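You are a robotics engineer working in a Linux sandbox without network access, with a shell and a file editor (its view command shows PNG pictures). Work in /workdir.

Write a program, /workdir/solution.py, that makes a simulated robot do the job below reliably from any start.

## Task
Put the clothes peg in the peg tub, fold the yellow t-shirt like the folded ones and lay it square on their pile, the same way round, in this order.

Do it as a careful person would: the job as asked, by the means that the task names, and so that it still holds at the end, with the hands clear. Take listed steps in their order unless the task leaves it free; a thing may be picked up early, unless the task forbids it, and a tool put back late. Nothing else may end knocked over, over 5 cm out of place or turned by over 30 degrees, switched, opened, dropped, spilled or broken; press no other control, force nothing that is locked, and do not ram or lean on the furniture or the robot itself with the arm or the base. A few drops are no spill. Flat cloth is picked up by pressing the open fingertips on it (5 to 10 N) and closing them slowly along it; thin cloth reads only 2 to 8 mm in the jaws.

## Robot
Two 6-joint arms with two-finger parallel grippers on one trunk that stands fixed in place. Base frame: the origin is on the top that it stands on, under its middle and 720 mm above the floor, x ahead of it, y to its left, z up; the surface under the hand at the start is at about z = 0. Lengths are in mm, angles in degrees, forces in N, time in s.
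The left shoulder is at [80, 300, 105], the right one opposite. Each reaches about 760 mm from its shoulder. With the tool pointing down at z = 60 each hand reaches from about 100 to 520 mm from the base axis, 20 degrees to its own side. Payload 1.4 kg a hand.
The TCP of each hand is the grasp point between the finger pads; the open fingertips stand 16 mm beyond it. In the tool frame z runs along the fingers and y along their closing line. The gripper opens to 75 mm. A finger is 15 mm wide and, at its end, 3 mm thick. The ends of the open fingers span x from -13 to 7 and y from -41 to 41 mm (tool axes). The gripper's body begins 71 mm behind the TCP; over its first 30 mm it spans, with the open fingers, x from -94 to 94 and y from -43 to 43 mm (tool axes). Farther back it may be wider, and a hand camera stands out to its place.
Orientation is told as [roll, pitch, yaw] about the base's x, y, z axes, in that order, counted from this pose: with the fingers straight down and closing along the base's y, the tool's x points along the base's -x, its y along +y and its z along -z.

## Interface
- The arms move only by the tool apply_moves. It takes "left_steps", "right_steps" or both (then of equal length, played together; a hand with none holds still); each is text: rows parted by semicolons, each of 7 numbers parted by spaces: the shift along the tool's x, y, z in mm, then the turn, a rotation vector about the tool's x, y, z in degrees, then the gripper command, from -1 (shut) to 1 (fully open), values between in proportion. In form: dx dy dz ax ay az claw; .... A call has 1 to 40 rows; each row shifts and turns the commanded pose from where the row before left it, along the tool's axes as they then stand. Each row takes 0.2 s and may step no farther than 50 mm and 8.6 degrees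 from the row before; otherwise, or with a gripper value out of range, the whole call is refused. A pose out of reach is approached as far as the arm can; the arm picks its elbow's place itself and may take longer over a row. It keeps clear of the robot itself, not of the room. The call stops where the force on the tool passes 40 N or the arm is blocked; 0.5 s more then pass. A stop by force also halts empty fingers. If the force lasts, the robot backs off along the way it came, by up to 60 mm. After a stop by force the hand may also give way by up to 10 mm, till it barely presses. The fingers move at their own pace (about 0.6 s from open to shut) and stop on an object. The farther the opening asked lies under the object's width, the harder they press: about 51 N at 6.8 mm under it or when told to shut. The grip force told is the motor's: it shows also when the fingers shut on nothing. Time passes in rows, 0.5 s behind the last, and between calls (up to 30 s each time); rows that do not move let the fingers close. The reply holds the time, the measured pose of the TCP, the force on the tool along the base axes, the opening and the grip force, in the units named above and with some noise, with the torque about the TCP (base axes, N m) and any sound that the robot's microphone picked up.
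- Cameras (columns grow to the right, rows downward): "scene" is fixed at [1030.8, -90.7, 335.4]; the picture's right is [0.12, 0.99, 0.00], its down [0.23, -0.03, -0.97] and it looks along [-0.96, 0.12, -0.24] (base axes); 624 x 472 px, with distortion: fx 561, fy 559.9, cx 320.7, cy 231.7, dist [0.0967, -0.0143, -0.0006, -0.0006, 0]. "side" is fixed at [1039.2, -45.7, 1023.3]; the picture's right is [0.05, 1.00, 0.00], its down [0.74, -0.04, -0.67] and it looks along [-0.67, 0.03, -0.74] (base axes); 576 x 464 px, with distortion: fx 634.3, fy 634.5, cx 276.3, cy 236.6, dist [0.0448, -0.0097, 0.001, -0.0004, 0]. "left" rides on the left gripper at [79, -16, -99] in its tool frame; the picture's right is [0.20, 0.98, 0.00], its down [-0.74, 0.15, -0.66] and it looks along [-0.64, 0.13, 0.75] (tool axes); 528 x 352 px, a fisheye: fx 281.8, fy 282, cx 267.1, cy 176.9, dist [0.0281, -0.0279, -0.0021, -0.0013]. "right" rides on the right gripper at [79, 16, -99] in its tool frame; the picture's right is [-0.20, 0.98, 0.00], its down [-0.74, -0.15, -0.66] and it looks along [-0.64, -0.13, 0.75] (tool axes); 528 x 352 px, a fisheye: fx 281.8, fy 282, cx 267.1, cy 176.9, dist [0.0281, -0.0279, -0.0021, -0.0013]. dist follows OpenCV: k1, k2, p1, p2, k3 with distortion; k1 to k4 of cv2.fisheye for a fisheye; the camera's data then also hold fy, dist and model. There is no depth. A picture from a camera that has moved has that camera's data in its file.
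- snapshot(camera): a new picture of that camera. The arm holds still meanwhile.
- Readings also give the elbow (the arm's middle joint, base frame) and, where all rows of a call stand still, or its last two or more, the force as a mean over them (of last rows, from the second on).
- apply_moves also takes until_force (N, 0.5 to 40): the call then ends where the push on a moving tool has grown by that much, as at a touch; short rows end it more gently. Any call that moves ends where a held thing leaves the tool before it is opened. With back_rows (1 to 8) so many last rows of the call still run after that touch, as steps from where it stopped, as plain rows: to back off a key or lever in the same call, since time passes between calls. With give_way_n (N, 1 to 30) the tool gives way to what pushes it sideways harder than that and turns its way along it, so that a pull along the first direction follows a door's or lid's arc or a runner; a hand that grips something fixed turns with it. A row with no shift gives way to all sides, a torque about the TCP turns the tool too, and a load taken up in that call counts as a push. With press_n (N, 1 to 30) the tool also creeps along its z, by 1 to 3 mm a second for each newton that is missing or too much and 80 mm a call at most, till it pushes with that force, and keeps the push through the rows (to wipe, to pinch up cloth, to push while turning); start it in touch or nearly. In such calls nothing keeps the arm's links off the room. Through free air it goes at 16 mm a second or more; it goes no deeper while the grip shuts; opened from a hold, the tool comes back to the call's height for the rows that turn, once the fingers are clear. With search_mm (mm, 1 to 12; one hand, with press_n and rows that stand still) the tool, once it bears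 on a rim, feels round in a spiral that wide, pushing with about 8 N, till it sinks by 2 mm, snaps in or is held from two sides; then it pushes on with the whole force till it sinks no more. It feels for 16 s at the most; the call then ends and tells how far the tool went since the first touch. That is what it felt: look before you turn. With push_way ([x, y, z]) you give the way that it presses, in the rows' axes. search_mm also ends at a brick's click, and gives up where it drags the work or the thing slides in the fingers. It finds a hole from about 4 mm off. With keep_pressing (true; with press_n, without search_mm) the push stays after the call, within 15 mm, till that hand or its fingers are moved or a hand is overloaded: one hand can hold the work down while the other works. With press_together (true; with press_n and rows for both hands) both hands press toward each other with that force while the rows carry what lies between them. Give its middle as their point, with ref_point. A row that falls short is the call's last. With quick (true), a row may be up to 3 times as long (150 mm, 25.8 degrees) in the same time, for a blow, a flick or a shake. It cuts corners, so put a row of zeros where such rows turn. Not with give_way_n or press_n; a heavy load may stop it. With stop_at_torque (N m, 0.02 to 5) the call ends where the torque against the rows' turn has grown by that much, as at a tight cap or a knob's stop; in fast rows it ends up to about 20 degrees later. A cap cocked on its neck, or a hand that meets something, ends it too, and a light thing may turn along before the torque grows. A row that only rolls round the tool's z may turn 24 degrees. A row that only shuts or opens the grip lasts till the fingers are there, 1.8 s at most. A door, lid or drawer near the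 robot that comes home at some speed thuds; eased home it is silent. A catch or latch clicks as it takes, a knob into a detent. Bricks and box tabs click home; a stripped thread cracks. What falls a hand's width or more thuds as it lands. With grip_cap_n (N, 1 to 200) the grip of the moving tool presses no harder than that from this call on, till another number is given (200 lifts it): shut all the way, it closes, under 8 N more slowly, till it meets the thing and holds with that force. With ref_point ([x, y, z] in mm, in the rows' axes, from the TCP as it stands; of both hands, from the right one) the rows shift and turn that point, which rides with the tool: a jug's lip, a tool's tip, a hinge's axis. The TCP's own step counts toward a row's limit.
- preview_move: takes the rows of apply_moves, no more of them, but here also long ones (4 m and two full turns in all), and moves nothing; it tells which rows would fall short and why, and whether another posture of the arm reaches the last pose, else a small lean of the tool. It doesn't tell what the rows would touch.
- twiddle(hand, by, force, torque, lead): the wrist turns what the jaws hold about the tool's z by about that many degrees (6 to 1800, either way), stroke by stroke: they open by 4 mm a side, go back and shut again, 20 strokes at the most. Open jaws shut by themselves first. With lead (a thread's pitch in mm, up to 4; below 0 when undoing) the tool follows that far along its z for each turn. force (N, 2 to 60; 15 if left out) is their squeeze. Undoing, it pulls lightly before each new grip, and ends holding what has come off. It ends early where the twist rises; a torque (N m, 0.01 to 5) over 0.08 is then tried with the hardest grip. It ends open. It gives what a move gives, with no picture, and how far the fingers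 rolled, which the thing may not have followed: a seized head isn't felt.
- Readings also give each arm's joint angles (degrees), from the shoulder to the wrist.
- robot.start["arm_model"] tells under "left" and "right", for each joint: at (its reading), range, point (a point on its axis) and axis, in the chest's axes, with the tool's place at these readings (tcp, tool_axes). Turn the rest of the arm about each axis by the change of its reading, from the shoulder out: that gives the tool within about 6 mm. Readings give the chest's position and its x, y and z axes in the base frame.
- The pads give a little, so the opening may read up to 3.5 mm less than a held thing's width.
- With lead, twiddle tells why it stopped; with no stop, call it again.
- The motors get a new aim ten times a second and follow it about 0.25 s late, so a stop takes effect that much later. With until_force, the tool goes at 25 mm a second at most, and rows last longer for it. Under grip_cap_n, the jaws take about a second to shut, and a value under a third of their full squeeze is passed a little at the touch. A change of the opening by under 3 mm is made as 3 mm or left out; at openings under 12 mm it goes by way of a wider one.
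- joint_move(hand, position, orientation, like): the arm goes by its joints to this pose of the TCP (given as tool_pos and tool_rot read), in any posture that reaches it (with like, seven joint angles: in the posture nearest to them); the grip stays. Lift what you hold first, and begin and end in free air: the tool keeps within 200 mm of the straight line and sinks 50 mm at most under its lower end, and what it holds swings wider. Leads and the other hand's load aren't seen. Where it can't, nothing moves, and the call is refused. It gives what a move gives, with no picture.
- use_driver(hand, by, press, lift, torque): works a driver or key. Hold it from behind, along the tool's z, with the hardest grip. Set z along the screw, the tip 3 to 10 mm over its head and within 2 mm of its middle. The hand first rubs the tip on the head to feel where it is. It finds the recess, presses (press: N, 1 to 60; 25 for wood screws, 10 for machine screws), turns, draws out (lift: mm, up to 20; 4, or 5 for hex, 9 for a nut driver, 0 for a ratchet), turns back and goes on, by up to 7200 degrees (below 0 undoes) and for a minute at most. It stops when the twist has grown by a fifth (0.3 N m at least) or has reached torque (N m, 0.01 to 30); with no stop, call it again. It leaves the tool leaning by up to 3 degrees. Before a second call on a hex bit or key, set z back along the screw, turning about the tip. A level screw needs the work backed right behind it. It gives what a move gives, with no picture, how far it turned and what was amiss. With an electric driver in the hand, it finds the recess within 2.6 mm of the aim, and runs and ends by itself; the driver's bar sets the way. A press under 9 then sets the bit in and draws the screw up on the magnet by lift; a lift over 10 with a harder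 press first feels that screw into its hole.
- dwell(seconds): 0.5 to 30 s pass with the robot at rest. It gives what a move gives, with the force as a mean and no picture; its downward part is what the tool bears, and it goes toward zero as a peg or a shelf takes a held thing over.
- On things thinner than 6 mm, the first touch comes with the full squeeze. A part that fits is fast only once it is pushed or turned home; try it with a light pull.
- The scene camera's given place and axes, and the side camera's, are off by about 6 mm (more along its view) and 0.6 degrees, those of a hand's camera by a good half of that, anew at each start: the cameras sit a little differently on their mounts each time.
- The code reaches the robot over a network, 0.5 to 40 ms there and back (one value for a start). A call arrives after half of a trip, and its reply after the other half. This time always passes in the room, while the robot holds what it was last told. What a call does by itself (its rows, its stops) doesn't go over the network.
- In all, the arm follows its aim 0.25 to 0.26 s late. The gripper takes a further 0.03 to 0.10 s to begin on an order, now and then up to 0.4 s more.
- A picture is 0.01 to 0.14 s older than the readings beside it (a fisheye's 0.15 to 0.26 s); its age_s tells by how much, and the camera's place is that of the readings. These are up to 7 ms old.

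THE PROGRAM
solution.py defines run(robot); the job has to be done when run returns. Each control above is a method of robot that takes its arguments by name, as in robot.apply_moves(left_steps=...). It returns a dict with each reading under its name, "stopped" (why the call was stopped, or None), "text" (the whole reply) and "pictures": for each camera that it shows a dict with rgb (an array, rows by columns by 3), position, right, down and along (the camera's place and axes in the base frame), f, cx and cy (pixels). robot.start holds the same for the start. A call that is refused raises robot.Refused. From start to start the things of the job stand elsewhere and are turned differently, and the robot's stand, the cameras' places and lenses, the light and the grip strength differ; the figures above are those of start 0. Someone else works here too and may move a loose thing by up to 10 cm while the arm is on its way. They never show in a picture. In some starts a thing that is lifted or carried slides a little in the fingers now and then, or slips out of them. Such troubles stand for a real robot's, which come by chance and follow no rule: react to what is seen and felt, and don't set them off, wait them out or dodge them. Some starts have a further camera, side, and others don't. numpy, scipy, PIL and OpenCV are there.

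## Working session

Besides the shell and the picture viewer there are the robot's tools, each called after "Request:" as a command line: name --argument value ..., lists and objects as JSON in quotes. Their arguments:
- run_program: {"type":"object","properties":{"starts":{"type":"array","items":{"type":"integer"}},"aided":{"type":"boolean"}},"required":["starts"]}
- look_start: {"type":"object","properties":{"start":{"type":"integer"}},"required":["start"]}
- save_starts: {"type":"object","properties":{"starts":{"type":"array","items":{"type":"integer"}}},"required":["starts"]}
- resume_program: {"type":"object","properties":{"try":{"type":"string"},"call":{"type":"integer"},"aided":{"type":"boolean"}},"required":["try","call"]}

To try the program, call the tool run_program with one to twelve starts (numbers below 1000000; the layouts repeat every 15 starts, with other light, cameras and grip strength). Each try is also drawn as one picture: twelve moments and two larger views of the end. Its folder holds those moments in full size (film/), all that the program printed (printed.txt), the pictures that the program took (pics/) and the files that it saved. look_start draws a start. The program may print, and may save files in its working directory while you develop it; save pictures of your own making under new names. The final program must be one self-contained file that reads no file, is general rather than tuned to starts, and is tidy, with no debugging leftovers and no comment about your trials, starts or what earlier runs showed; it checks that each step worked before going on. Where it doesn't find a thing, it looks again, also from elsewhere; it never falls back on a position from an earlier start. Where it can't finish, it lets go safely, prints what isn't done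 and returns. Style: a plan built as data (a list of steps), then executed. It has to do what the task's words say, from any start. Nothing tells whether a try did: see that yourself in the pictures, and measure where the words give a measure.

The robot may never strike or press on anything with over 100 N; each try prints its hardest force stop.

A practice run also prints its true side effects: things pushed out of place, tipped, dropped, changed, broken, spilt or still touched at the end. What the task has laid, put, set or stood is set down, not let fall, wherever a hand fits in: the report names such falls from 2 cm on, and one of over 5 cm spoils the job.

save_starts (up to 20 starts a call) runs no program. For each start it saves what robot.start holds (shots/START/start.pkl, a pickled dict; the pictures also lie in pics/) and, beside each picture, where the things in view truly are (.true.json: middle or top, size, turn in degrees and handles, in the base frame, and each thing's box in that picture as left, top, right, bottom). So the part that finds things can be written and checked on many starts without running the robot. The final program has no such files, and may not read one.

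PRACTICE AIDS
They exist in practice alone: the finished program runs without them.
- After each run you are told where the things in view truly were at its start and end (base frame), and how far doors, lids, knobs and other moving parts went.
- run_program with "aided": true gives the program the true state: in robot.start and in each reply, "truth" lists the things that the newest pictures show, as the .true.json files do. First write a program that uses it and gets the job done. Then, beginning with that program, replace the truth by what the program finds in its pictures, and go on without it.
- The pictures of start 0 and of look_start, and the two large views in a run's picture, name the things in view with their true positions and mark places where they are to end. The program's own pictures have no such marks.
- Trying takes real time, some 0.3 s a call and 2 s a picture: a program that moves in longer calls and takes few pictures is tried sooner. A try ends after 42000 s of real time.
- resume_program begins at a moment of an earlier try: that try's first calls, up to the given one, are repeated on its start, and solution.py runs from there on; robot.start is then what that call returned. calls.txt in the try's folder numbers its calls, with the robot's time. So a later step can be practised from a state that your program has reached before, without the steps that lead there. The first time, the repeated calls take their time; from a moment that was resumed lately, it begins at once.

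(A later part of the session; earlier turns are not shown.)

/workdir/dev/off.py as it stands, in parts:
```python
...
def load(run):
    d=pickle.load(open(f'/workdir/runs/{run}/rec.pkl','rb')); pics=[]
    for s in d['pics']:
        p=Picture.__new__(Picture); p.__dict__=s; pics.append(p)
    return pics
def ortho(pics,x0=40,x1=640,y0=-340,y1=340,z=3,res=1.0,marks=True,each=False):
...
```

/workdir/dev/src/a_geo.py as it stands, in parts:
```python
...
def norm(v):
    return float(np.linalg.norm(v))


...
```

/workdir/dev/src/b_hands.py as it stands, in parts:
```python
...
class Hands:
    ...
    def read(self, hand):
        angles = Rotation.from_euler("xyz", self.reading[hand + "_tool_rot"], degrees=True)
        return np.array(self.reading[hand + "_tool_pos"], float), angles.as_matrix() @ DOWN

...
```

```bash
cd /workdir; cat dev/e11.py dev/dbg.py dev/harness.py dev/mk.py dev/off.py dev/show.py
```

```text
LOOK=[-15,-12,93,74,31,78]
PARK=[-45,-20,70,70,90,0]
CALIB=[[-4,13,39,36,34,-103],[20,28,30,80,94,-107],[17,10,79,83,99,-88],[60,-29,120,72,146,-109],[52,-36,84,59,124,110],[-77,0,59,84,67,95],[-4,30,65,81,49,96],LOOK]
FAST=dict(quick=True,speed=500)
class XJob:
    def __init__(s,robot): s.hands=Hands(robot)
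def survey(job):
    hands=job.hands
    hands.move({h:[Way(hands.tip(h)+[0,0,130],hands.heading(h))] for h in HANDS})
    pics=[]
    for q in CALIB:
        hands.move({h:[Way(joints=q)] for h in HANDS},rest=2,**FAST)
        pics+=[hands.picture(h) for h in HANDS]
    say(calibrate(hands.arms,pics)); job.pics=pics[::-1][:4]; top_png('start',job.pics)
def near(hands,h,xy,hd,period=180,pref=0):
    a=hands.arms[h].azimuth(xy)+pref
    return a+wrap(hd-a,period)
def peg(job):
    hands=job.hands; h='right'; P=THINGS['clothes peg']; T=THINGS['peg tub']
    p=np.array(P['centre'])[:2]; hd=near(hands,h,p,P['yaw'])
    hands.move({h:[Way((*p,140),hd,0,55)]},**FAST); hands.move({h:[Way((*p,40),hd)]})
    hands.move({h:[Way((*p,4),hd)]},fine=True,speed=120)
    hands.move({h:[Way(opening=0)]},grip_cap_n=15,touching=True)
    t=np.array(T['centre'])[:2]; hd2=near(hands,h,t,T['yaw'],90)
    hands.move({h:[Way((*p,90),hd),Way((*t,90),hd2)]})
    hands.move({h:[Way((*t,10),hd2)]},fine=True,speed=120)
    hands.move({h:[Way(opening=45),Way((*t,90),hd2)]})
    ypark=-305 if THINGS['yellow t-shirt']['centre'][1]>100 else -530
    if t[1]>ypark+20:
        d=56*unit(hd2+90); g=t+d; goal=np.array([np.clip(t[0],270,380),ypark])+d
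        hands.move({h:[Way((*g,90),hd2,0,30)]}); hands.move({h:[Way((*g,28),hd2)]},fine=True)
        hands.move({h:[Way(opening=0)]},grip_cap_n=25,touching=True)
        hands.move({h:[Way((*g,38),hd2),Way((*goal,38),hd2),Way((*goal,27),hd2)]},speed=150,touching=True)
        hands.move({h:[Way(opening=30),Way((*goal,120),hd2)]},grip_cap_n=200)
    else: hands.move({h:[Way((*t,120),hd2)]},grip_cap_n=200)
    hands.move({h:[Way(joints=LOOK,opening=75)]},**FAST)
def pinch(job,grabs,opening=30,force=8,z=0,idle={}):
    hands=job.hands
    W=lambda f:{h:f(h,np.array(xy[:2]),hd) for h,(xy,hd) in grabs.items()}
    hands.move(W(lambda h,xy,hd:[Way((*xy,z+110),hd,0,opening),Way((*xy,z+35),hd)]),**FAST)
    k=lambda h,xy:np.interp(hands.arms[h].radius(xy),[180,420,540],[1.1,.55,.33])
    hands.move(W(lambda h,xy,hd:[Way((*xy,z+12),hd)]),fine=True)
    hands.move(W(lambda h,xy,hd:[Way((*xy,z+2),hd,press=force,rows=2),Way(),Way(opening=0)]),fine=True,touching=True)
    say('pinched',{h:hands.opening(h) for h in grabs})
def depth_map(pics):
    y,u=yellow_from_above(pics); return ndimage.distance_transform_edt(y)*CELL
def spot(depth,tip,hd,opening=30,margin=6):
    c=np.array(tip[:2])+np.stack(np.meshgrid(np.arange(-70,71,2),np.arange(-70,71,2)),-1).reshape(-1,2)
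    ok=np.min([sample(depth,c+a*unit(hd)+b*unit(hd+90)) for a in(-6,6) for b in(-opening/2-2,opening/2+2)],0)>=margin
    c=c[ok]; return c[np.argmin(np.linalg.norm(c-tip[:2],axis=1))]
def look(job,name,hs=HANDS):
    hands=job.hands; hands.move({h:[Way(joints=LOOK,opening=75)] for h in hs},rest=2,**FAST)
    job.pics=[hands.picture(h) for h in hs]; top_png(name,job.pics); snap(hands,'side')
def first(job):
    hands=job.hands; d=depth_map(job.pics); tip=corner(3); h='left'
    hd=near(hands,h,tip,bearing(np.array(THINGS['yellow t-shirt']['centre'])-tip)); xy=spot(d,tip,hd); say('spot',I(xy),I(tip),hd)
    hands.move({'right':[Way(joints=PARK)]},**FAST)
    pinch(job,{h:(xy,hd)})
    hands.move({h:[Way((*xy,120),hd)]})
def hang(job):
    hands=job.hands; h='left'
    hands.move({h:[Way((330,0,350),None,40),Way((330,-110,570),None,90)]},speed=400,quick=True); snap(hands,'side','scene')
def band(job):
    hands=job.hands; h='left'
    hands.move({h:[Way((330,-60,470),None,70),Way((340,120,300),None,30),Way((350,330,130),None,0)]},speed=300,quick=True); snap(hands,'side','scene')
    look(job,'band',['right'])
def second(job):
    hands=job.hands; d=depth_map(job.pics); tip=corner(1); h='right'
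    hd=near(hands,h,tip,bearing(hands.tip('left')-tip)); xy=spot(d,tip,hd); say('spot',I(xy),I(tip),hd)
    pinch(job,{h:(xy,hd)})
    job.span=490
def diagonal(job):
    hands=job.hands; y=40; s=job.span/2-12
    hands.move({'left':[Way((340,y+s,200),None,0),Way((300,y+s,400),None,60)],'right':[Way((340,y-s,200),hands.heading('right'),0),Way((300,y-s,400),None,60)]},speed=300,quick=True); snap(hands,'side','scene')
def release(job,hs=HANDS,up=90,opening=45):
    hands=job.hands
    hands.move({h:[Way(opening=opening),Way(hands.tip(h)+[0,0,up],hands.heading(h))] for h in hs},speed=400,quick=True)
def lay12(job):
    hands=job.hands; s=178; y=20
    W=lambda x,z,t:{'left':Way((x,y+s,z),-30,t),'right':Way((x,y-s,z),30,t)}
    ws=[W(510,420,60),W(500,340,50),W(330,130,10),W(170,15,0)]
    hands.move({h:[w[h] for w in ws] for h in HANDS},speed=300,quick=True); snap(hands,'side')
    release(job); look(job,'laid')

def both(job,keys,speed=300,**k):
    assert job.hands.move({h:[w[i] for w in keys] for i,h in enumerate(HANDS)},speed=speed,quick=True,**k)
def pair(x,z,t,s,y=20,hd=None): return (Way((x,y+s,z),hd if hd is None else -hd,t),Way((x,y-s,z),hd,t))
def diag12(job):
    hands=job.hands
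    pinch(job,{'left':((182,172),-85),'right':((522,90),25)})
    both(job,[(Way((200,200,100),-70,0),Way((500,50,100),25,0)),(Way((280,290,300),None,30),Way((420,-170,300),None,30)),pair(300,450,70,280)]); snap(hands,'side','scene')
def lay_away(job):
    both(job,[pair(220,450,70,280),pair(260,330,40,280),pair(400,130,10,280),pair(510,15,0,280)]); snap(job.hands,'side')
    release(job); look(job,'laid')

def lay_toward(job):
    both(job,[pair(520,450,70,272),pair(510,360,50,272),pair(370,150,10,272),pair(220,15,0,272,y=0)]); snap(job.hands,'side')
    release(job); look(job,'laid')
def lay_away(job):
    hands=job.hands; s=255; y=40
    both(job,[pair(250,450,66,s,y)],rest=4,speed=150); snap(hands,'scene')
    both(job,[pair(255,400,58,s,y),pair(310,340,45,s,y),pair(420,240,30,s,y),pair(520,150,20,s,y),pair(530,130,20,s-25,y)],speed=200); snap(hands,'side')
    both(job,[(Way((510,y+s-40,40),None,0),Way((500,y-s+25,130),None,20))],speed=200)
    release(job,['left']); look(job,'laid',['left'])
def tauten(job,x,z,t,y,s):
    hands=job.hands
    for _ in range(6):
        both(job,[pair(x,z,t,s,y)],touching=True,speed=150)
        got=norm(hands.tip('left')-hands.tip('right'))/2; say('half span',s,got)
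        if s-got>9: break
        s+=12
    job.s=got-2; return got
def side12(job):
    hands=job.hands
    pinch(job,{'left':((340,62),-55)})
    both(job,[(Way((330,150,150),-45,0),Way((440,-180,180),None,15)),(Way((380,210,330),None,40),Way((400,-160,330),None,40)),pair(420,520,90,190,30)],speed=250)
    tauten(job,420,520,90,30,200); snap(hands,'side','scene')
def lay_flap(job):
    hands=job.hands; s=197; y=20
    both(job,[pair(555,470,80,s,y)],rest=4,speed=150)
    both(job,[pair(555,390,60,s,y),pair(495,335,50,s,y),pair(380,220,25,s,y),pair(280,120,5,s,y),pair(215,60,0,s,y)],speed=180); snap(hands,'side')
    both(job,[(Way((245,y+s-3,45),-10),Way((245,y-s+3,62),10)),(Way((270,y+s-5,14),-10),Way((290,y-s+5,14),10))],speed=120); snap(hands,'side')
    release(job); look(job,'laid')

def tpair(x,z,t,s,y,d,dx=0): return (Way((x+dx,y+s,z+d),None,t+(5 if z>300 else 0)),Way((x,y-s,z),None,t))
def tip12(job):
    hands=job.hands
    pinch(job,{'left':((309,-26),-42)})
    both(job,[(Way((300,60,180),-45,0),Way((440,-180,150),None,15)),(Way((380,140,400),None,50),Way((400,-160,310),None,40)),tpair(420,420,65,152,0,102)],speed=250,rest=3)
    snap(hands,'side','scene')
def lay_tip(job):
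    hands=job.hands; s=150; y=-20; d=102
    both(job,[tpair(555,420,65,s,y,d)],rest=4,speed=150)
    both(job,[tpair(555,390,60,s,y,d),tpair(495,335,50,s,y,d),tpair(380,220,25,s,y,d),tpair(280,120,5,s,y,d),tpair(215,60,0,s,y,d)],speed=180); snap(hands,'side')
    both(job,[(Way((310,y+s,125),None),Way((255,y-s+3,50),None)),(Way((365,y+s-2,20),None),Way((280,y-s+5,14),None))],speed=120); snap(hands,'side')
    release(job); look(job,'laid')
def pinch2(job,grabs,opening=30,force=8,z=0,n=2,**opt):
    hands=job.hands
    W=lambda f:{h:f(h,np.array(xy[:2]),hd) for h,(xy,hd) in grabs.items()}
    hands.move(W(lambda h,xy,hd:[Way((*xy,z+110),hd,0,opening),Way((*xy,z+35),hd)]),rest=1,**FAST)
    hands.move(W(lambda h,xy,hd:[Way((*xy,z+12),hd)]),fine=True)
    hands.move(W(lambda h,xy,hd:[Way((*xy,z+3),hd,press=force-1,rows=2),Way((*xy,z+1),hd,press=force,opening=0)]),fine=True,touching=True,**opt)
    for i in range(n): hands.move(W(lambda h,xy,hd:[Way((*xy,z+1+(i+1)%2),hd,press=force)]),fine=True,touching=True)
def sleeves(job):
    hands=job.hands; h='left'
    pinch2(job,{h:((515,75),-50)})
    hands.move({h:[Way((490,75,50),-60),Way((440,75,75),-70),Way((390,75,55),-70),Way((360,75,18),-70)]},speed=150); release(job,[h])
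    pinch2(job,{h:((218,150),-90)},z=5)
    hands.move({h:[Way((235,145,50),-90),Way((300,130,25),-90)]},speed=150); release(job,[h]); look(job,'strip')
def half(job):
    hands=job.hands
    pinch2(job,{'left':((420,-135),-10),'right':((250,-150),0)},opening=40,z=3)
    P=lambda y,z,t:(Way((420,y+15,z),-10),Way((250,y,z),25*t,t*25))
    both(job,[P(-120,60,0),P(-10,140,.7),P(80,110,1.3),P(165,30,1.6)],speed=150); snap(hands,'side')
    release(job); look(job,'half')


import time, pickle
LOG=open('log.txt','w'); T0=time.time(); THINGS={}; NCALL=[0]; REC=[]
def say(*a): print(*a,file=LOG,flush=True)
def I(v): return str(np.round(np.array(v,float)).astype(int).tolist()).replace(' ','')
def note(r):
    for t in r.get('truth') or []:
        n=t['name']
        if n.startswith('folded'): n+=str(int(t['centre'][2]//21))
        THINGS[n]=t
def corner(i): t=THINGS['yellow t-shirt']; return np.array(t['own_corners'][i] if i<4 else t['neck'])
class Spy:
    def __init__(s,robot,start=None): s.r=robot; s.start=start or robot.start; s.Refused=robot.Refused; note(robot.start)
    def __getattr__(s,n):
        def f(**k):
            r=getattr(s.r,n)(**k); NCALL[0]+=1; note(r); return r
        return f
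_move=Hands.move
def move(self,ways,*a,**k):
    import sys
    t=self.reading['clock']; ok=_move(self,ways,*a,**k); L=self.reading; s=THINGS.get('yellow t-shirt'); f=sys._getframe(1)
    def one(h):
        p,R=self.pose(h); y=R[:,1]; w=[w for w in ways[h] if w.tip is not None]
        return f"|{h[0]} {I(self.tip(h))}"+(f"e{I(self.tip(h)-w[-1].tip)}" if w else '')+f" h{self.heading(h):.0f} t{np.degrees(np.arccos(-R[2,2])):.0f} lv{np.degrees(np.arcsin(y[2])):.1f} F{I(L[h+'_ft_force'])} op{L[h+'_opening']}/{L[h+'_finger_force']:.0f}"
    say(f"[{NCALL[0]} {time.time()-T0:.0f}s {L['clock']:.0f}+{L['clock']-t:.1f}] {f.f_code.co_name}",L['stopped'] or '',*[x[:150] for x in L['text'].split('\n') if not x.startswith(('left_','right_','left joints','right joints','chest','clock'))],*[one(h) for h in ways],*(['T',I(s['own_corners']),I(s['neck'])] if s else []))
    return ok
Hands.move=move
_pic=Hands.picture
def picture(self,hand):
    p=_pic(self,hand); p.call=NCALL[0]; p.truth=dict(THINGS); REC.append(p); return p
Hands.picture=picture
def dump(hands,extra=None):
    pickle.dump(dict(pics=[p.__dict__ for p in REC],errors={h:hands.arms[h].errors for h in HANDS},extra=extra),open('rec.pkl','wb'))
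def top_png(name,pics,marks=(),z=3.):
    acc=np.zeros((*GRID.shape[:2],3)); n=np.zeros(GRID.shape[:2])
    for p in pics:
        c,s=from_above(p,np.float32(p.rgb),z); s=s&(n==0); acc+=c*s[...,None]; n+=s
    im=np.uint8(acc/np.maximum(n,1)[...,None])[...,::-1].copy()
    y,_=yellow_from_above(pics,z); cv2.drawContours(im,cv2.findContours(np.uint8(y),cv2.RETR_LIST,cv2.CHAIN_APPROX_NONE)[0],-1,(255,0,255),1)
    for x in range(0,601,100):
        for yy in range(-700,801,100): cv2.circle(im,tuple(np.int32(to_cells((x,yy))[::-1])),1,(255,255,255) if x and yy else (0,0,0),-1)
    if 'yellow t-shirt' in THINGS:
        for i in range(5): c=tuple(np.int32(to_cells(corner(i)[:2])[::-1])); cv2.circle(im,c,2,(0,0,255),-1); cv2.putText(im,str(i),c,0,.4,(0,0,255))
    for m in marks: cv2.drawMarker(im,tuple(np.int32(to_cells(np.array(m)[:2])[::-1])),(0,0,0),cv2.MARKER_CROSS,9)
    cv2.imwrite(f'top_{NCALL[0]:03d}_{name}.png',im)
def snap(hands,*cams):
    for c in cams:
        try: hands.robot.snapshot(camera=c)
        except Exception as e: pass

# ---- dev harness: steps with saved states
RESUME=None
def save_state(job,name):
    h=job.hands
    st=dict(start={k:v for k,v in h.robot.start.items() if k in('arm_model','chest position')},errors={k:a.errors for k,a in h.arms.items()},
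            command=h.command,settled=h.settled,lag=h.lag,aperture=h.aperture,ncall=NCALL[0],things=dict(THINGS),
            attrs={k:v for k,v in job.__dict__.items() if k not in('hands','pics','pictures')})
    pickle.dump(st,open(f'state_{NCALL[0]:03d}_{name}.pkl','wb'))
def make_job(robot,cls):
    if RESUME is None: return cls(Spy(robot))
    import base64,zlib
    st=pickle.loads(zlib.decompress(base64.b64decode(RESUME))); THINGS.update(st['things']); NCALL[0]=st['ncall']
    spy=Spy(robot,{**st['start'],**robot.start})
    if 'left_tool_pos' not in spy.start: spy.start.update(robot.dwell(seconds=0.5)); NCALL[0]+=1; note(spy.start)
    job=cls(spy); h=job.hands
    for k in HANDS: h.arms[k].errors=st['errors'][k]
    h.command,h.settled,h.lag,h.aperture=st['command'],st['settled'],st['lag'],st['aperture']; job.__dict__.update(st['attrs'])
    return job
def play(robot,cls,steps):
    job=make_job(robot,cls)
    try:
        for f in steps:
            say('==',f.__name__); f(job); save_state(job,f.__name__)
    except Exception:
        import traceback; say(traceback.format_exc())
    finally: dump(job.hands)
# usage: mk.py exp.py[,more.py] "step1 step2 ..." [run_dir_name step_name]
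import sys,glob,base64,zlib
src=''.join(open(f).read() for f in sorted(glob.glob('/workdir/dev/src/*.py')))
src+=open('/workdir/dev/dbg.py').read()+open('/workdir/dev/harness.py').read()
for f in sys.argv[1].split(','): src+=open('/workdir/dev/'+f).read()
if len(sys.argv)>3:
    f=sorted(glob.glob(f'/workdir/runs/{sys.argv[3]}/state_*_{sys.argv[4]}.pkl'))[-1]
    src+=f"\nRESUME={base64.b64encode(zlib.compress(open(f,'rb').read())).decode()!r}\n"
    print('resume',sys.argv[3],'call',int(f.split('state_')[1].split('_')[0]))
src+=f"\ndef run(robot): play(robot,XJob,[{','.join(sys.argv[2].split())}])\n"
open('/workdir/solution.py','w').write(src)
compile(src,'s','exec')
import glob,pickle,sys,os
exec(''.join(open(f).read() for f in sorted(glob.glob('/workdir/dev/src/*.py'))))
def load(run):
    d=pickle.load(open(f'/workdir/runs/{run}/rec.pkl','rb')); pics=[]
    for s in d['pics']:
        p=Picture.__new__(Picture); p.__dict__=s; pics.append(p)
    return pics
def ortho(pics,x0=40,x1=640,y0=-340,y1=340,z=3,res=1.0,marks=True,each=False):
    X,Y=np.meshgrid(np.arange(x0,x1,res),np.arange(y0,y1,res),indexing='ij'); P=np.dstack([X,Y,np.full(X.shape,z)])
    out=np.zeros((*X.shape,3),np.uint8); best=np.full(X.shape,1e9)
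    for p in pics:
        px=np.float32(p.project(P)); s=cv2.remap(np.float32(p.free),px,None,cv2.INTER_LINEAR)>.99
        d=np.linalg.norm(P-p.position,axis=-1); d=d*d/(p.position[2]-z); s&=d<best; best[s]=d[s]
        out[s]=cv2.remap(p.rgb,px,None,cv2.INTER_CUBIC)[s]
    im=out[...,::-1].copy(); c=lambda q:(int((q[1]-y0)/res),int((q[0]-x0)/res))
    for x in range(0,701,100):
        for y in range(-700,801,100): cv2.circle(im,c((x,y)),2,(255,255,255) if x!=300 and y else (0,0,0),-1)
    t=getattr(pics[-1],'truth',{}).get('yellow t-shirt')
    if t and marks:
        for i,q in enumerate(t['own_corners']+[t['neck']]): cv2.circle(im,c(q),3,(0,0,255),-1); cv2.putText(im,str(i),c(q),0,.5,(0,0,255))
    return im
# show.py run n_ortho patterns...
exec(open('/workdir/dev/off.py').read())
run=sys.argv[1]; p=load(run); ims=[]
for pat in sys.argv[3:]:
    ims+=[cv2.imread(f) for f in sorted(glob.glob(f'/workdir/runs/{run}/pics/*{pat}.png')) if '/000_' not in f]
groups=[]
for q in p:
    if groups and q.call==groups[-1][-1].call+1: groups[-1].append(q)
    else: groups.append([q])
n=int(sys.argv[2]); O=[ortho(g,40,660,-340,400,res=1.2) for g in groups[-n:]] if n else []
H=516
ims=[cv2.resize(i,(int(i.shape[1]*H/i.shape[0]),H)) for i in ims+O]
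rows=[[]]
for i in ims:
    if sum(j.shape[1] for j in rows[-1])+i.shape[1]>2000: rows.append([])
    rows[-1].append(i)
rows=[np.hstack(r) for r in rows]; W=max(r.shape[1] for r in rows)
cv2.imwrite('/workdir/view/a.png',np.vstack([np.pad(r,((0,0),(0,W-r.shape[1]),(0,0))) for r in rows]))
```

View /workdir/start0/pics/000_side.png

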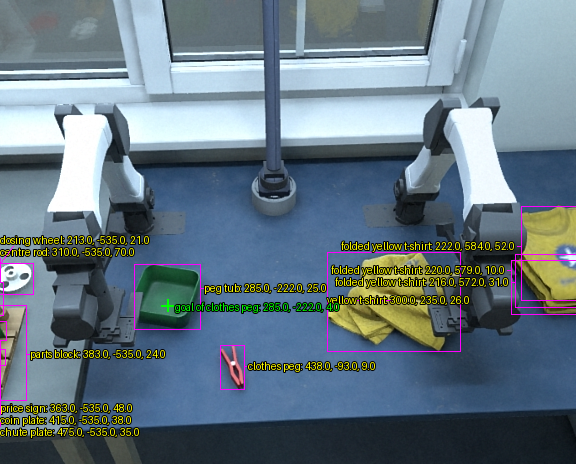

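```bash
cd /workdir; ls runs | tail -30; ls runs/023_start12 runs/023_start12/pics runs/023_start12/film; cat runs/023_start12/log.txt | cut -c1-330; cat shots/0/pics/000_side.true.json | head -c 3000; nproc
```

```text
004_start15
005_start15
006_start15
007_start11
007_start15
007_start8
008_start15
009_start12
009_start15
009_start18
010_start18
011_start12
011_start15
011_start18
012_start14
013_start12
013_start15
014_start12
014_start15
014_start22
015_start12
015_start15
016_start12
017_start12
018_start12
019_start12
020_start12
021_start12
022_start12
023_start12
runs/023_start12:
calls.txt
film
film.png
log.txt
pics
printed.txt
rec.pkl
solution.py
state_118_sleeves.pkl
top_117_strip.png

runs/023_start12/film:
00_119s.png
01_125s.png
02_125s.png
03_133s.png
04_140s.png
05_140s.png
06_149s.png
07_149s.png
08_158s.png
09_166s.png
10_166s.png
11_167s.png

runs/023_start12/pics:
128_side.json
128_side.png
146_left.json
146_left.png
147_right.json
147_right.png
148_side.json
148_side.png
== sleeves
[101 117s 137+2.2] pinch2  |l [529,82,40]e[14,7,5] h-49 t13 lv1.5 F[-5,4,-1] op30.0/0 T [[384,-185,11],[236,-175,24],[210,122,17],[563,53,-2]] [338,216,4]
[102 126s 138+1.1] pinch2  |l [508,81,10]e[-7,6,-2] h-50 t8 lv-0.5 F[-12,7,-1] op30.0/0 T [[384,-185,11],[236,-175,24],[210,122,17],[563,50,-1]] [338,216,4]
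[103 141s 140+1.7] pinch2  |l [510,78,1]e[-5,3,0] h-50 t9 lv-0.4 F[0,0,7] op2.7/11 T [[384,-185,11],[237,-174,25],[210,122,17],[563,50,3]] [344,214,4]
[104 147s 141+0.7] pinch2  |l [510,78,1]e[-5,3,-1] h-50 t9 lv-0.4 F[1,1,8] op2.7/12 T [[384,-185,11],[237,-174,25],[211,122,17],[563,50,3]] [344,214,4]
[105 154s 142+0.7] pinch2  |l [510,78,1]e[-5,3,0] h-50 t9 lv-0.4 F[3,-1,10] op2.7/11 T [[384,-185,11],[237,-174,25],[211,122,17],[563,50,4]] [344,214,4]
[106 177s 144+2.4] sleeves  |l [363,83,18]e[3,8,0] h-69 t1 lv0.2 F[6,-5,0] op2.7/10 T [[384,-185,11],[237,-174,25],[210,122,17],[395,29,39]] [342,217,2]
[107 190s 145+1.4] release  |l [366,89,107]e[3,6,-1] h-68 t1 lv0.5 F[-7,5,-4] op44.4/0 T [[384,-185,11],[237,-174,25],[210,122,17],[412,26,43]] [341,217,2]
[108 194s 147+1.3] pinch2  |l [220,158,40]e[2,8,0] h-89 t1 lv-0.1 F[0,0,0] op29.4/0 T [[384,-185,11],[237,-174,25],[210,122,17],[412,26,43]] [341,217,2]
[109 198s 147+0.7] pinch2  |l [220,149,18]e[2,-1,1] h-90 t0 lv0.4 F[4,-4,2] op29.4/0 T [[384,-185,11],[237,-174,25],[208,122,16],[412,26,43]] [341,217,2]
[110 215s 149+1.7] pinch2  |l [216,148,3]e[-2,-2,-3] h-90 t1 lv-0.7 F[0,0,6] op2.4/21 T [[384,-185,11],[237,-174,25],[216,126,10],[412,26,43]] [341,217,2]
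[111 225s 150+0.7] pinch2  |l [215,148,3]e[-3,-2,-4] h-90 t1 lv-0.7 F[0,1,3] op2.4/20 T [[384,-185,11],[237,-174,25],[216,126,10],[412,26,43]] [341,217,2]
[112 234s 151+0.8] pinch2  |l [216,149,3]e[-2,-1,-3] h-90 t1 lv-0.6 F[1,-4,5] op2.4/21 T [[384,-185,11],[237,-174,25],[216,126,10],[412,26,43]] [341,217,2]
[113 249s 152+1.5] sleeves  |l [299,134,25]e[-1,4,0] h-89 t1 lv-0.0 F[-5,3,0] op2.4/20 T [[384,-185,11],[237,-174,25],[298,103,27],[412,26,43]] [342,218,2]
[114 259s 153+1.3] release  |l [301,136,112]e[1,2,-3] h-89 t1 lv0.0 F[-2,2,-4] op44.7/0 T [[384,-185,11],[237,-174,25],[280,104,30],[412,26,43]] [342,218,2]
[115 263s 156+2.6] look  |l [341,202,322] h98 t59 lv-32.1 F[2,1,1] op74.7/0 |r [340,-185,342] h-94 t63 lv40.3 F[-1,1,-2] op74.7/0 T [[384,-185,11],[237,-174,25],[280,104,30],[412,26,43]] [342,218,2]
== half
[121 269s 159+3.2] pinch2 stopped in row 1 (left hand): the arm was blocked (arm near the other arm); the commanded pose is now the measured one left hand out of reach, approached as far as the arm can: row 1 (row 1: the arm would meet the other arm; short by 50.0 mm and 6.0 degrees) right hand out of reach, approached as far as
[123 270s 161+1.4] pinch2 stopped in row 1 (left hand): the arm was blocked (arm near the other arm); the commanded pose is now the measured one left hand out of reach, approached as far as the arm can: row 1 (row 1: the arm would meet the other arm; short by 34.0 mm and 3.0 degrees) right hand out of reach, approached as far as
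[127 272s 164+3.5] pinch2  left hand out of reach, approached as far as the arm can: row 1 (row 1: the arm would meet the other arm; short by 40.0 mm and 4.0 degrees) right hand out of reach, approached as far as the arm can: row 1 (row 1: the arm would meet the other arm; short by 25.0 mm and 2.0 degrees) stops so far: 2 |l [41
[129 273s 166+1.6] pinch2 stopped in row 1 (left hand): the arm was blocked (forearm on the other arm); the commanded pose is now the measured one left hand out of reach, approached as far as the arm can: row 1 (row 1: the arm would meet the other arm; short by 40.0 mm and 4.0 degrees) right hand out of reach, approached as far 
[130 274s 166+0.7] pinch2 stopped in row 1 (left hand): the arm was blocked (arm near the other arm); the commanded pose is now the measured one left hand out of reach, approached as far as the arm can: row 1 (row 1: the arm would meet the other arm; short by 37.0 mm and 4.0 degrees) right hand out of reach, approached as far as
[131 275s 167+0.7] both stopped in row 1 (left hand): the arm was blocked (arm near the other arm); the commanded pose is now the measured one left hand out of reach, approached as far as the arm can: row 1 (row 1: the arm would meet the other arm; short by 14.0 mm and 3.0 degrees) right hand out of reach, approached as far as t
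Traceback (most recent call last):
  File "solution.py", line 675, in play
    say('==',f.__name__); f(job); save_state(job,f.__name__)
                          ~^^^^^
  File "solution.py", line 832, in half
    both(job,[P(-120,60,0),P(-10,140,.7),P(80,110,1.3),P(165,30,1.6)],speed=150); snap(hands,'side')
    ~~~~^^^^^^^^^^^^^^^^^^^^^^^^^^^^^^^^^^^^^^^^^^^^^^^^^^^^^^^^^^^^^^^^^^^^^^^^
  File "solution.py", line 764, in both
    assert job.hands.move({h:[w[i] for w in keys] for i,h in enumerate(HANDS)},speed=speed,quick=True,**k)
           ~~~~~~~~~~~~~~^^^^^^^^^^^^^^^^^^^^^^^^^^^^^^^^^^^^^^^^^^^^^^^^^^^^^^^^^^^^^^^^^^^^^^^^^^^^^^^^^
AssertionError

{"time_s": 0.0, "things": [{"name": "clothes peg", "centre": [438.0, -93.0, 9.0], "size": [82.0, 27.0, 17.0], "yaw": 17.0, "tilt": 0, "foot_top_z": [0.0, 17.0], "box": [220, 345, 244, 389]}, {"name": "tub", "top": [285.0, -222.0, 4.0], "size": [101.0, 101.0], "yaw": 76.0}, {"name": "yellow t-shirt", "centre": [300.0, 235.0, 26.0], "corners": [[192.0, 183.0, 3.0], [336.0, 90.0, 8.0], [418.0, 287.0, 5.0], [273.0, 366.0, 30.0]], "top_z": 80.0, "own_corners": [[351.0, 266.0, 6.0], [332.0, 216.0, 2.0], [285.0, 267.0, 1.0], [324.0, 91.0, 7.0]], "lies_open": 0.21, "neck": [266.0, 191.0, 2.0], "box": [327, 252, 460, 351]}, {"name": "peg tub", "centre": [285.0, -222.0, 25.0], "size": [115.0, 115.0, 50.0], "yaw": 76.0, "tilt": 0, "foot_top_z": [0.0, 50.0], "box": [134, 264, 200, 329]}, {"name": "price sign", "centre": [363.0, -535.0, 48.0], "size": [50.0, 3.0, 62.0], "yaw": 90.0, "tilt": 0, "foot_top_z": [17.0, 79.0], "box": [-27, 321, 6, 340]}, {"name": "coin plate", "centre": [415.0, -535.0, 38.0], "size": [65.0, 17.0, 42.0], "yaw": 90.0, "tilt": 1, "foot_top_z": [17.0, 59.0], "box": [-27, 349, 5, 365]}, {"name": "parts block", "centre":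 [383.0, -535.0, 24.0], "size": [80.0, 190.0, 27.0], "yaw": 90.0, "tilt": 0, "foot_top_z": [10.0, 37.0], "box": [-28, 305, 26, 400]}, {"name": "centre rod", "centre": [310.0, -535.0, 70.0], "size": [16.0, 14.0, 105.0], "yaw": 90.0, "tilt": 0, "foot_top_z": [17.0, 122.0], "box": [-19, 282, 3, 315]}, {"name": "chute plate", "centre": [475.0, -535.0, 35.0], "size": [65.0, 26.0, 38.0], "yaw": 90.0, "tilt": 3, "foot_top_z": [16.0, 55.0], "box": [-28, 378, -3, 398]}, {"name": "dosing wheel", "centre": [213.0, -535.0, 21.0], "size": [72.0, 72.0, 22.0], "yaw": 90.0, "tilt": 0, "foot_top_z": [10.0, 32.0], "box": [-6, 263, 33, 294]}, {"name": "folded yellow t-shirt", "centre": [216.0, 572.0, 31.0], "size": [215.0, 244.0, 21.0], "yaw": 102.0, "tilt": 0, "foot_top_z": [19.0, 43.0], "box": [515, 254, 579, 307]}, {"name": "folded yellow t-shirt", "centre": [222.0, 584.0, 52.0], "size": [215.0, 244.0, 21.0], "yaw": 101.0, "tilt": 0, "foot_top_z": [41.0, 62.0], "box": [521, 206, 579, 300]}, {"name": "folded yellow t-shirt", "centre": [220.0, 579.0, 10.0], "size": [215.0, 244.0, 21.0], "yaw": 99.0, "tilt": 0, "foot_top_z": [-2.0, 22.0], "box": [511, 260, 579, 314]}, {"name": "coin box", "centre": [392.0, -661.0, 51.0], "size": [65.0, 33.0, 81.0], "yaw": 105.0, "tilt": 0, "foot_top_z": [10.0, 91.0]}, {"name": "domed lid", "centre": [248.0, -665.0, 24.0], "size": [88.0, 88.0, 27.0], "yaw": 90.0, "tilt": 0, "foot_top_z": [10.0, 37.0]}]}2
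```

```bash
cd /workdir; cat > /tmp/v.py <<'E'
exec(open('/workdir/dev/off.py').read())
p=load('014_start15')
print(len(p))
a=ortho(p[:16],40,560,330,800,z=62,res=1.0,marks=False)
q=load('023_start12'); b=ortho(q[-2:],60,580,-260,340,res=1.0)
r=load('021_start12'); c=ortho(r[-2:],60,580,-300,340,res=1.0)
cv2.imwrite('/workdir/view/a.png',np.hstack([a,b,c]))
E
python3 /tmp/v.py
```

```text
16
```

View /workdir/view/a.png

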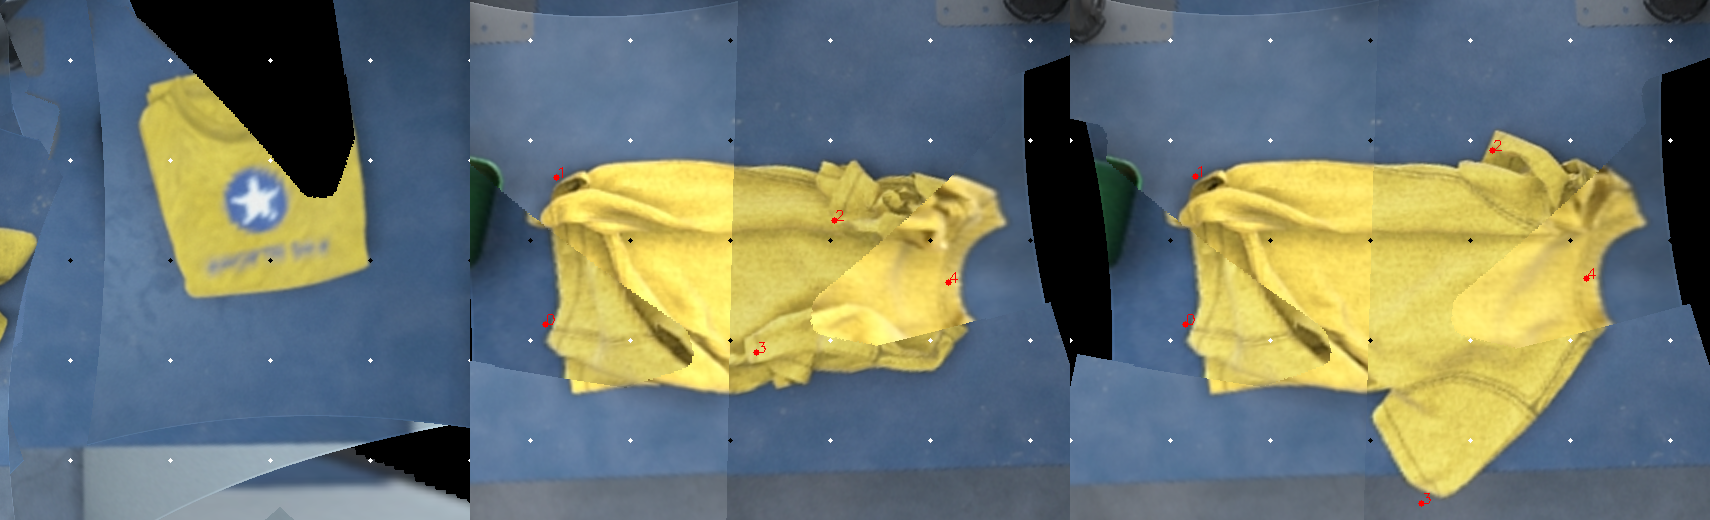

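```bash
cd /workdir; cat runs/019_start12/log.txt | cut -c1-300 | tail -12; python3 dev/show.py 019_start12 1 side scene; python3 - <<'E'
import json,glob,numpy as np
for s in range(15):
    T={}
    for f in glob.glob(f'/workdir/shots/{s}/pics/*.true.json'):
        for t in json.load(open(f))['things']:
            n=t['name']
            if n.startswith('folded'): n+=str(int(t['centre'][2]//21))
            T[n]=t
    p=T.get('folded yellow t-shirt2')
    if not p: print(s,'none'); continue
    c=np.array(p['centre'][:2]); a=np.radians(p['yaw']-90); d=np.array([np.cos(a),np.sin(a)]); n=np.array([-d[1],d[0]])
    f=lambda q:(int(np.linalg.norm(q-[60,300])),int(np.degrees(np.arctan2(q[1]-300,q[0]-60))))
    print(s,c,p['yaw'],'collar',f(c-122*d),'fold',f(c+122*d),'right',f(c-107*n),'left',f(c+107*n),'heap',T['yellow t-shirt']['centre'][:2],'tub',T.get('peg tub',{}).get('centre'))
E
```

```text
== lay_away
[74 16s 95+1.9] both  |l [251,287,445]e[1,-8,-5] h-3 t67 lv-0.1 F[1,2,-2] op3.3/57 |r [249,-207,449]e[-1,8,-1] h25 t68 lv0.7 F[2,-1,-6] op2.1/57 T [[282,-79,288],[252,-190,378],[206,-36,115],[254,280,438]] [192,165,271]
[76 50s 99+3.5] both  |l [528,283,133]e[-2,13,3] h-3 t20 lv-1.0 F[12,-2,5] op3.3/57 |r [533,-199,133]e[3,-9,3] h12 t20 lv0.7 F[-10,-1,-6] op2.1/57 T [[488,-84,1],[503,-200,68],[291,-46,1],[529,264,129]] [414,170,5]
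[78 67s 100+1.4] both  |l [514,271,43]e[4,16,3] h-4 t5 lv-0.3 F[-14,0,-3] op3.3/57 |r [502,-198,127]e[2,-8,-3] h13 t20 lv0.2 F[-3,1,-2] op2.1/57 T [[485,-86,1],[483,-200,61],[291,-46,1],[514,253,42]] [413,169,5]
[79 82s 102+1.8] release  |l [513,285,134]e[0,14,1] h-3 t16 lv0.9 F[-4,0,-4] op45.3/0 T [[475,-98,2],[478,-211,61],[288,-46,1],[536,108,-41]] [420,159,6]
[80 97s 104+1.9] look  |l [345,207,326] h99 t58 lv-32.2 F[0,-2,-2] op75.0/0 T [[475,-98,2],[478,-210,61],[288,-46,1],[536,108,-41]] [420,159,6]
0 [222. 584.] 101.0 collar (264, 80) fold (416, 47) right (255, 44) left (413, 70) heap [300.0, 235.0] tub [285.0, -222.0, 25.0]
1 [256. 515.] 115.0 collar (184, 62) fold (406, 41) right (268, 26) left (346, 64) heap [275.0, 207.0] tub [283.0, -115.0, 25.0]
2 [237. 533.] 70.0 collar (281, 77) fold (348, 33) right (193, 43) left (396, 57) heap [290.0, 246.0] tub [193.0, -6.0, 25.0]
3 [198. 532.] 85.0 collar (243, 86) fold (341, 40) right (179, 44) left (369, 66) heap [313.0, 272.0] tub [304.0, -72.0, 25.0]
4 [244. 624.] 60.0 collar (392, 78) fold (391, 42) right (265, 60) left (479, 60) heap [303.0, 218.0] tub [459.0, -180.0, 25.0]
5 [213. 570.] 120.0 collar (214, 77) fold (420, 51) right (272, 40) left (376, 74) heap [300.0, 264.0] tub [251.0, -104.0, 25.0]
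6 [315. 529.] 81.0 collar (282, 61) fold (430, 29) right (268, 27) left (431, 50) heap [302.0, 233.0] tub [140.0, -86.0, 25.0]
7 [285. 341.] 65.0 collar (147, 38) fold (335, -1) right (188, -17) left (303, 27) heap [206.0, -28.0] tub [266.0, -316.0, 25.0]
8 [264. 559.] 65.0 collar (324, 73) fold (376, 33) right (226, 45) left (434, 55) heap [279.0, 263.0] tub [327.0, -165.0, 25.0]
9 [301. 643.] 73.0 collar (398, 71) fold (471, 40) right (319, 48) left (521, 58) heap [203.0, 168.0] tub [290.0, -122.0, 25.0]
10 [177. 630.] 87.0 collar (336, 90) fold (402, 53) right (249, 63) left (453, 74) heap [216.0, 217.0] tub [228.0, -201.0, 25.0]
11 [290. 500.] 95.0 collar (218, 60) fold (409, 30) right (256, 21) left (377, 54) heap [321.0, 227.0] tub [407.0, -221.0, 25.0]
12 [208. 552.] 111.0 collar (211, 80) fold (395, 48) right (240, 39) left (368, 72) heap [257.0, 174.0] tub [239.0, -137.0, 25.0]
13 [345. 590.] 109.0 collar (302, 55) fold (518, 39) right (371, 30) left (464, 57) heap [217.0, 256.0] tub [357.0, -58.0, 25.0]
14 [323. 239.] 94.0 collar (157, -26) fold (388, -7) right (318, -31) left (259, 10) heap [203.0, -73.0] tub [250.0, -352.0, 25.0]
```

View /workdir/view/a.png

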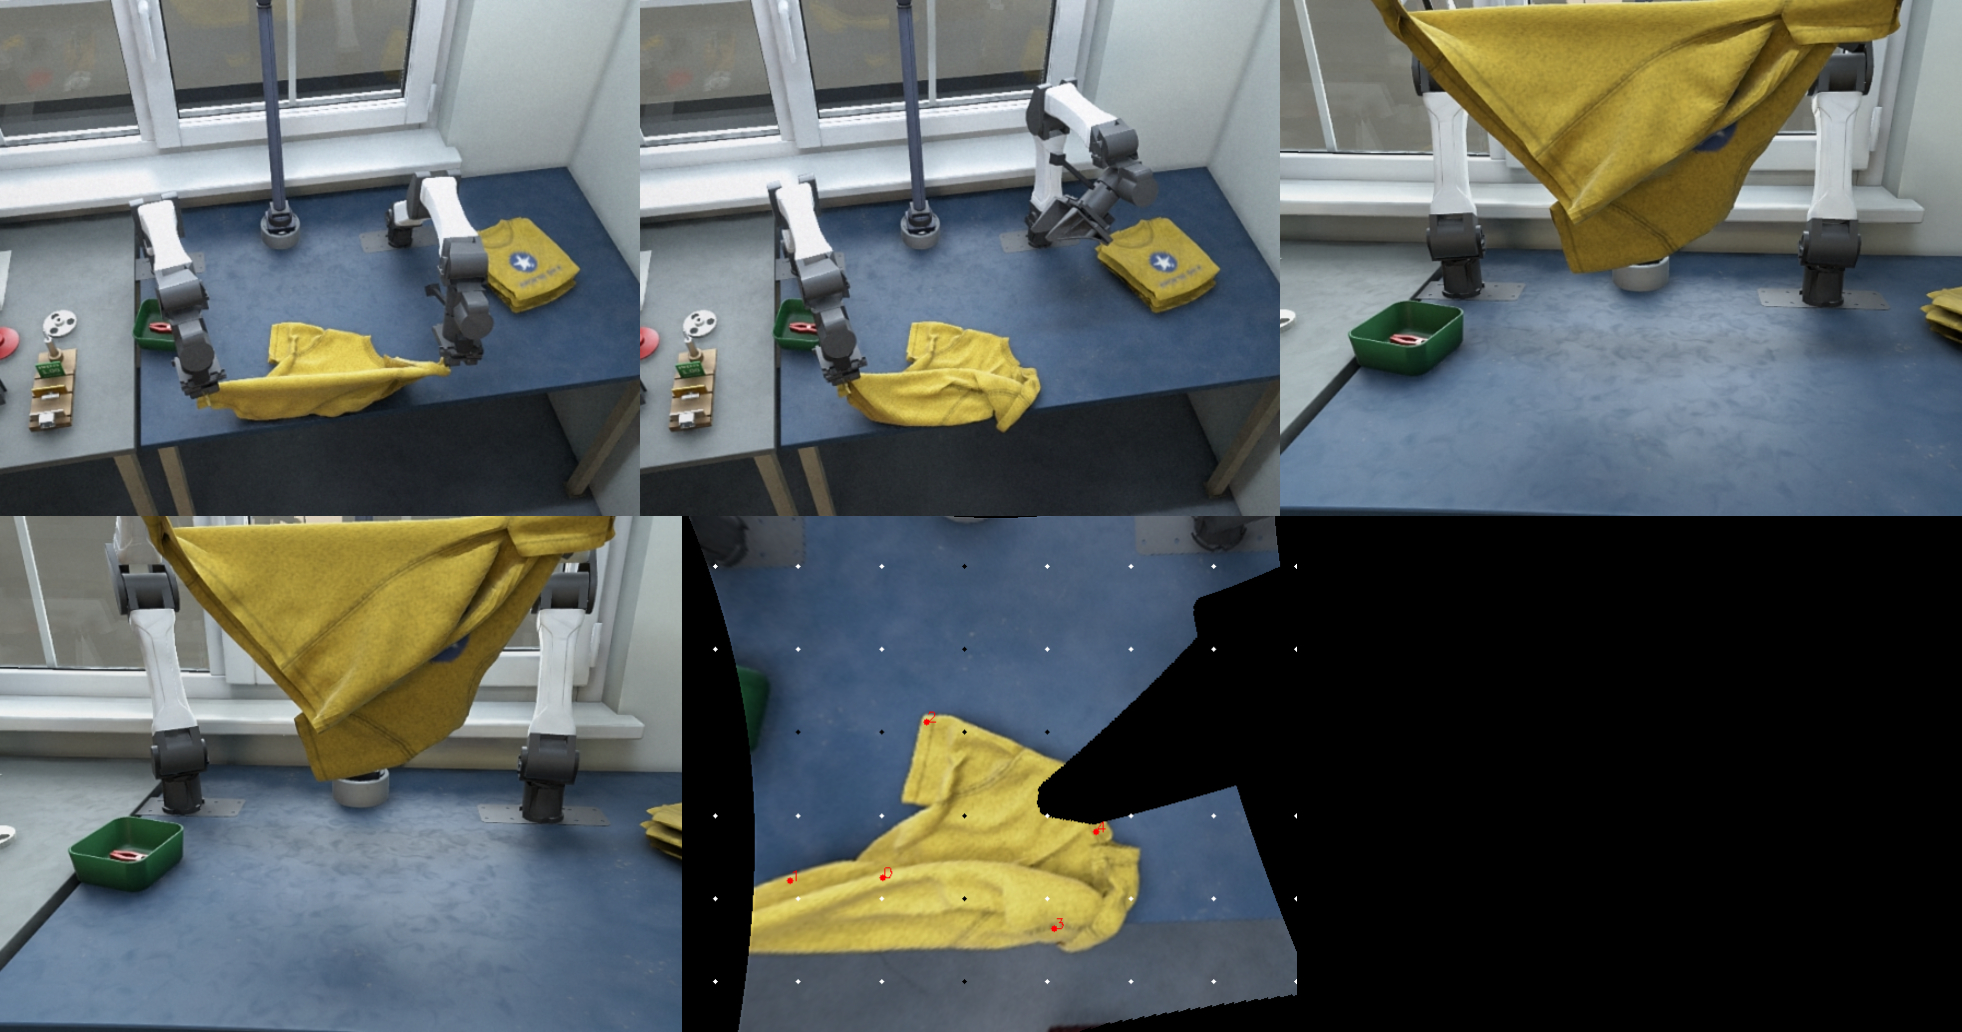

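```bash
cd /workdir; cat dev/cam.py; ls shots shots/7/pics; cat > /tmp/v.py <<'E'
import cv2,numpy as np,json,pickle
ims=[]
for s in [7,14,10,1,2,13]:
    st=pickle.load(open(f'/workdir/shots/{s}/start.pkl','rb'))
    cam='side' if 'side' in st['pictures'] else 'scene'
    d=st['pictures'][cam]
    X,Y=np.meshgrid(np.arange(-150,600,2.),np.arange(-700,850,2.),indexing='ij'); P=np.dstack([X,Y,0*X]).reshape(-1,3)
    R=np.array([d['right'],d['down'],d['along']]); q=(P-d['position'])@R.T
    K=np.array([[d['f'],0,d['cx']],[0,d.get('fy',d['f']),d['cy']],[0,0,1]])
    px=cv2.projectPoints(q,np.zeros(3),np.zeros(3),K,np.array(d.get('dist',[0]*5),float))[0].reshape(*X.shape,2).astype(np.float32)
    im=cv2.remap(np.asarray(d['rgb']),px,None,cv2.INTER_LINEAR)[...,::-1].copy()
    for x in range(-100,601,100):
        for y in range(-700,801,100): cv2.circle(im,((y+700)//2,(x+150)//2),2,(255,255,255) if x and y else (0,0,255),-1)
    cv2.putText(im,f'{s} {cam}',(5,20),0,.7,(0,0,255),2); ims.append(im)
cv2.imwrite('/workdir/view/a.png',np.vstack([np.hstack(ims[i:i+2]) for i in (0,2,4)]))
E
python3 /tmp/v.py
```

```text
import numpy as np, cv2, json, pickle
def load(path):
    c=json.load(open(path+'.json')); c={k:(np.array(v) if isinstance(v,list) else v) for k,v in c.items()}
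    c['rgb']=cv2.imread(path+'.png')[...,::-1].copy(); return c
def project(c,P):
    d=(np.asarray(P,float)-c['position'])@np.array([c['right'],c['down'],c['along']]).T
    k=c['dist']
    if c['model']=='fisheye':
        r=np.hypot(d[...,0],d[...,1])+1e-9; t=np.arctan2(r,d[...,2]); t2=t*t
        s=t*(1+t2*(k[0]+t2*(k[1]+t2*(k[2]+t2*k[3]))))/r
        x,y=d[...,0]*s,d[...,1]*s; ok=t<1.25
    else:
        z=np.maximum(d[...,2],1e-6); a,b=d[...,0]/z,d[...,1]/z; r2=a*a+b*b
        s=1+r2*(k[0]+r2*(k[1]+r2*k[4]))
        x=a*s+2*k[2]*a*b+k[3]*(r2+2*a*a); y=b*s+k[2]*(r2+2*b*b)+2*k[3]*a*b; ok=(d[...,2]>0)&(r2<1.2)
    uv=np.stack([x*c['f']+c['cx'],y*c['fy']+c['cy']],-1); uv[~ok]=-1e3
    return uv
def ortho(c,x=(-150,650),y=(-650,950),res=2.,z=0):
    X,Y=np.meshgrid(np.arange(x[0],x[1],res),np.arange(y[0],y[1],res),indexing='ij')
    uv=project(c,np.stack([X,Y,np.full_like(X,z)],-1)).astype(np.float32)
    return cv2.remap(c['rgb'],uv[...,0],uv[...,1],cv2.INTER_LINEAR)
shots:
0
1
10
11
12
13
14
15
16
17
18
19
2
3
4
5
6
7
8
9

shots/7/pics:
000_left.json
000_left.png
000_left.true.json
000_right.json
000_right.png
000_right.true.json
000_scene.json
000_scene.png
000_scene.true.json
000_side.json
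000_side.png
000_side.true.json
```

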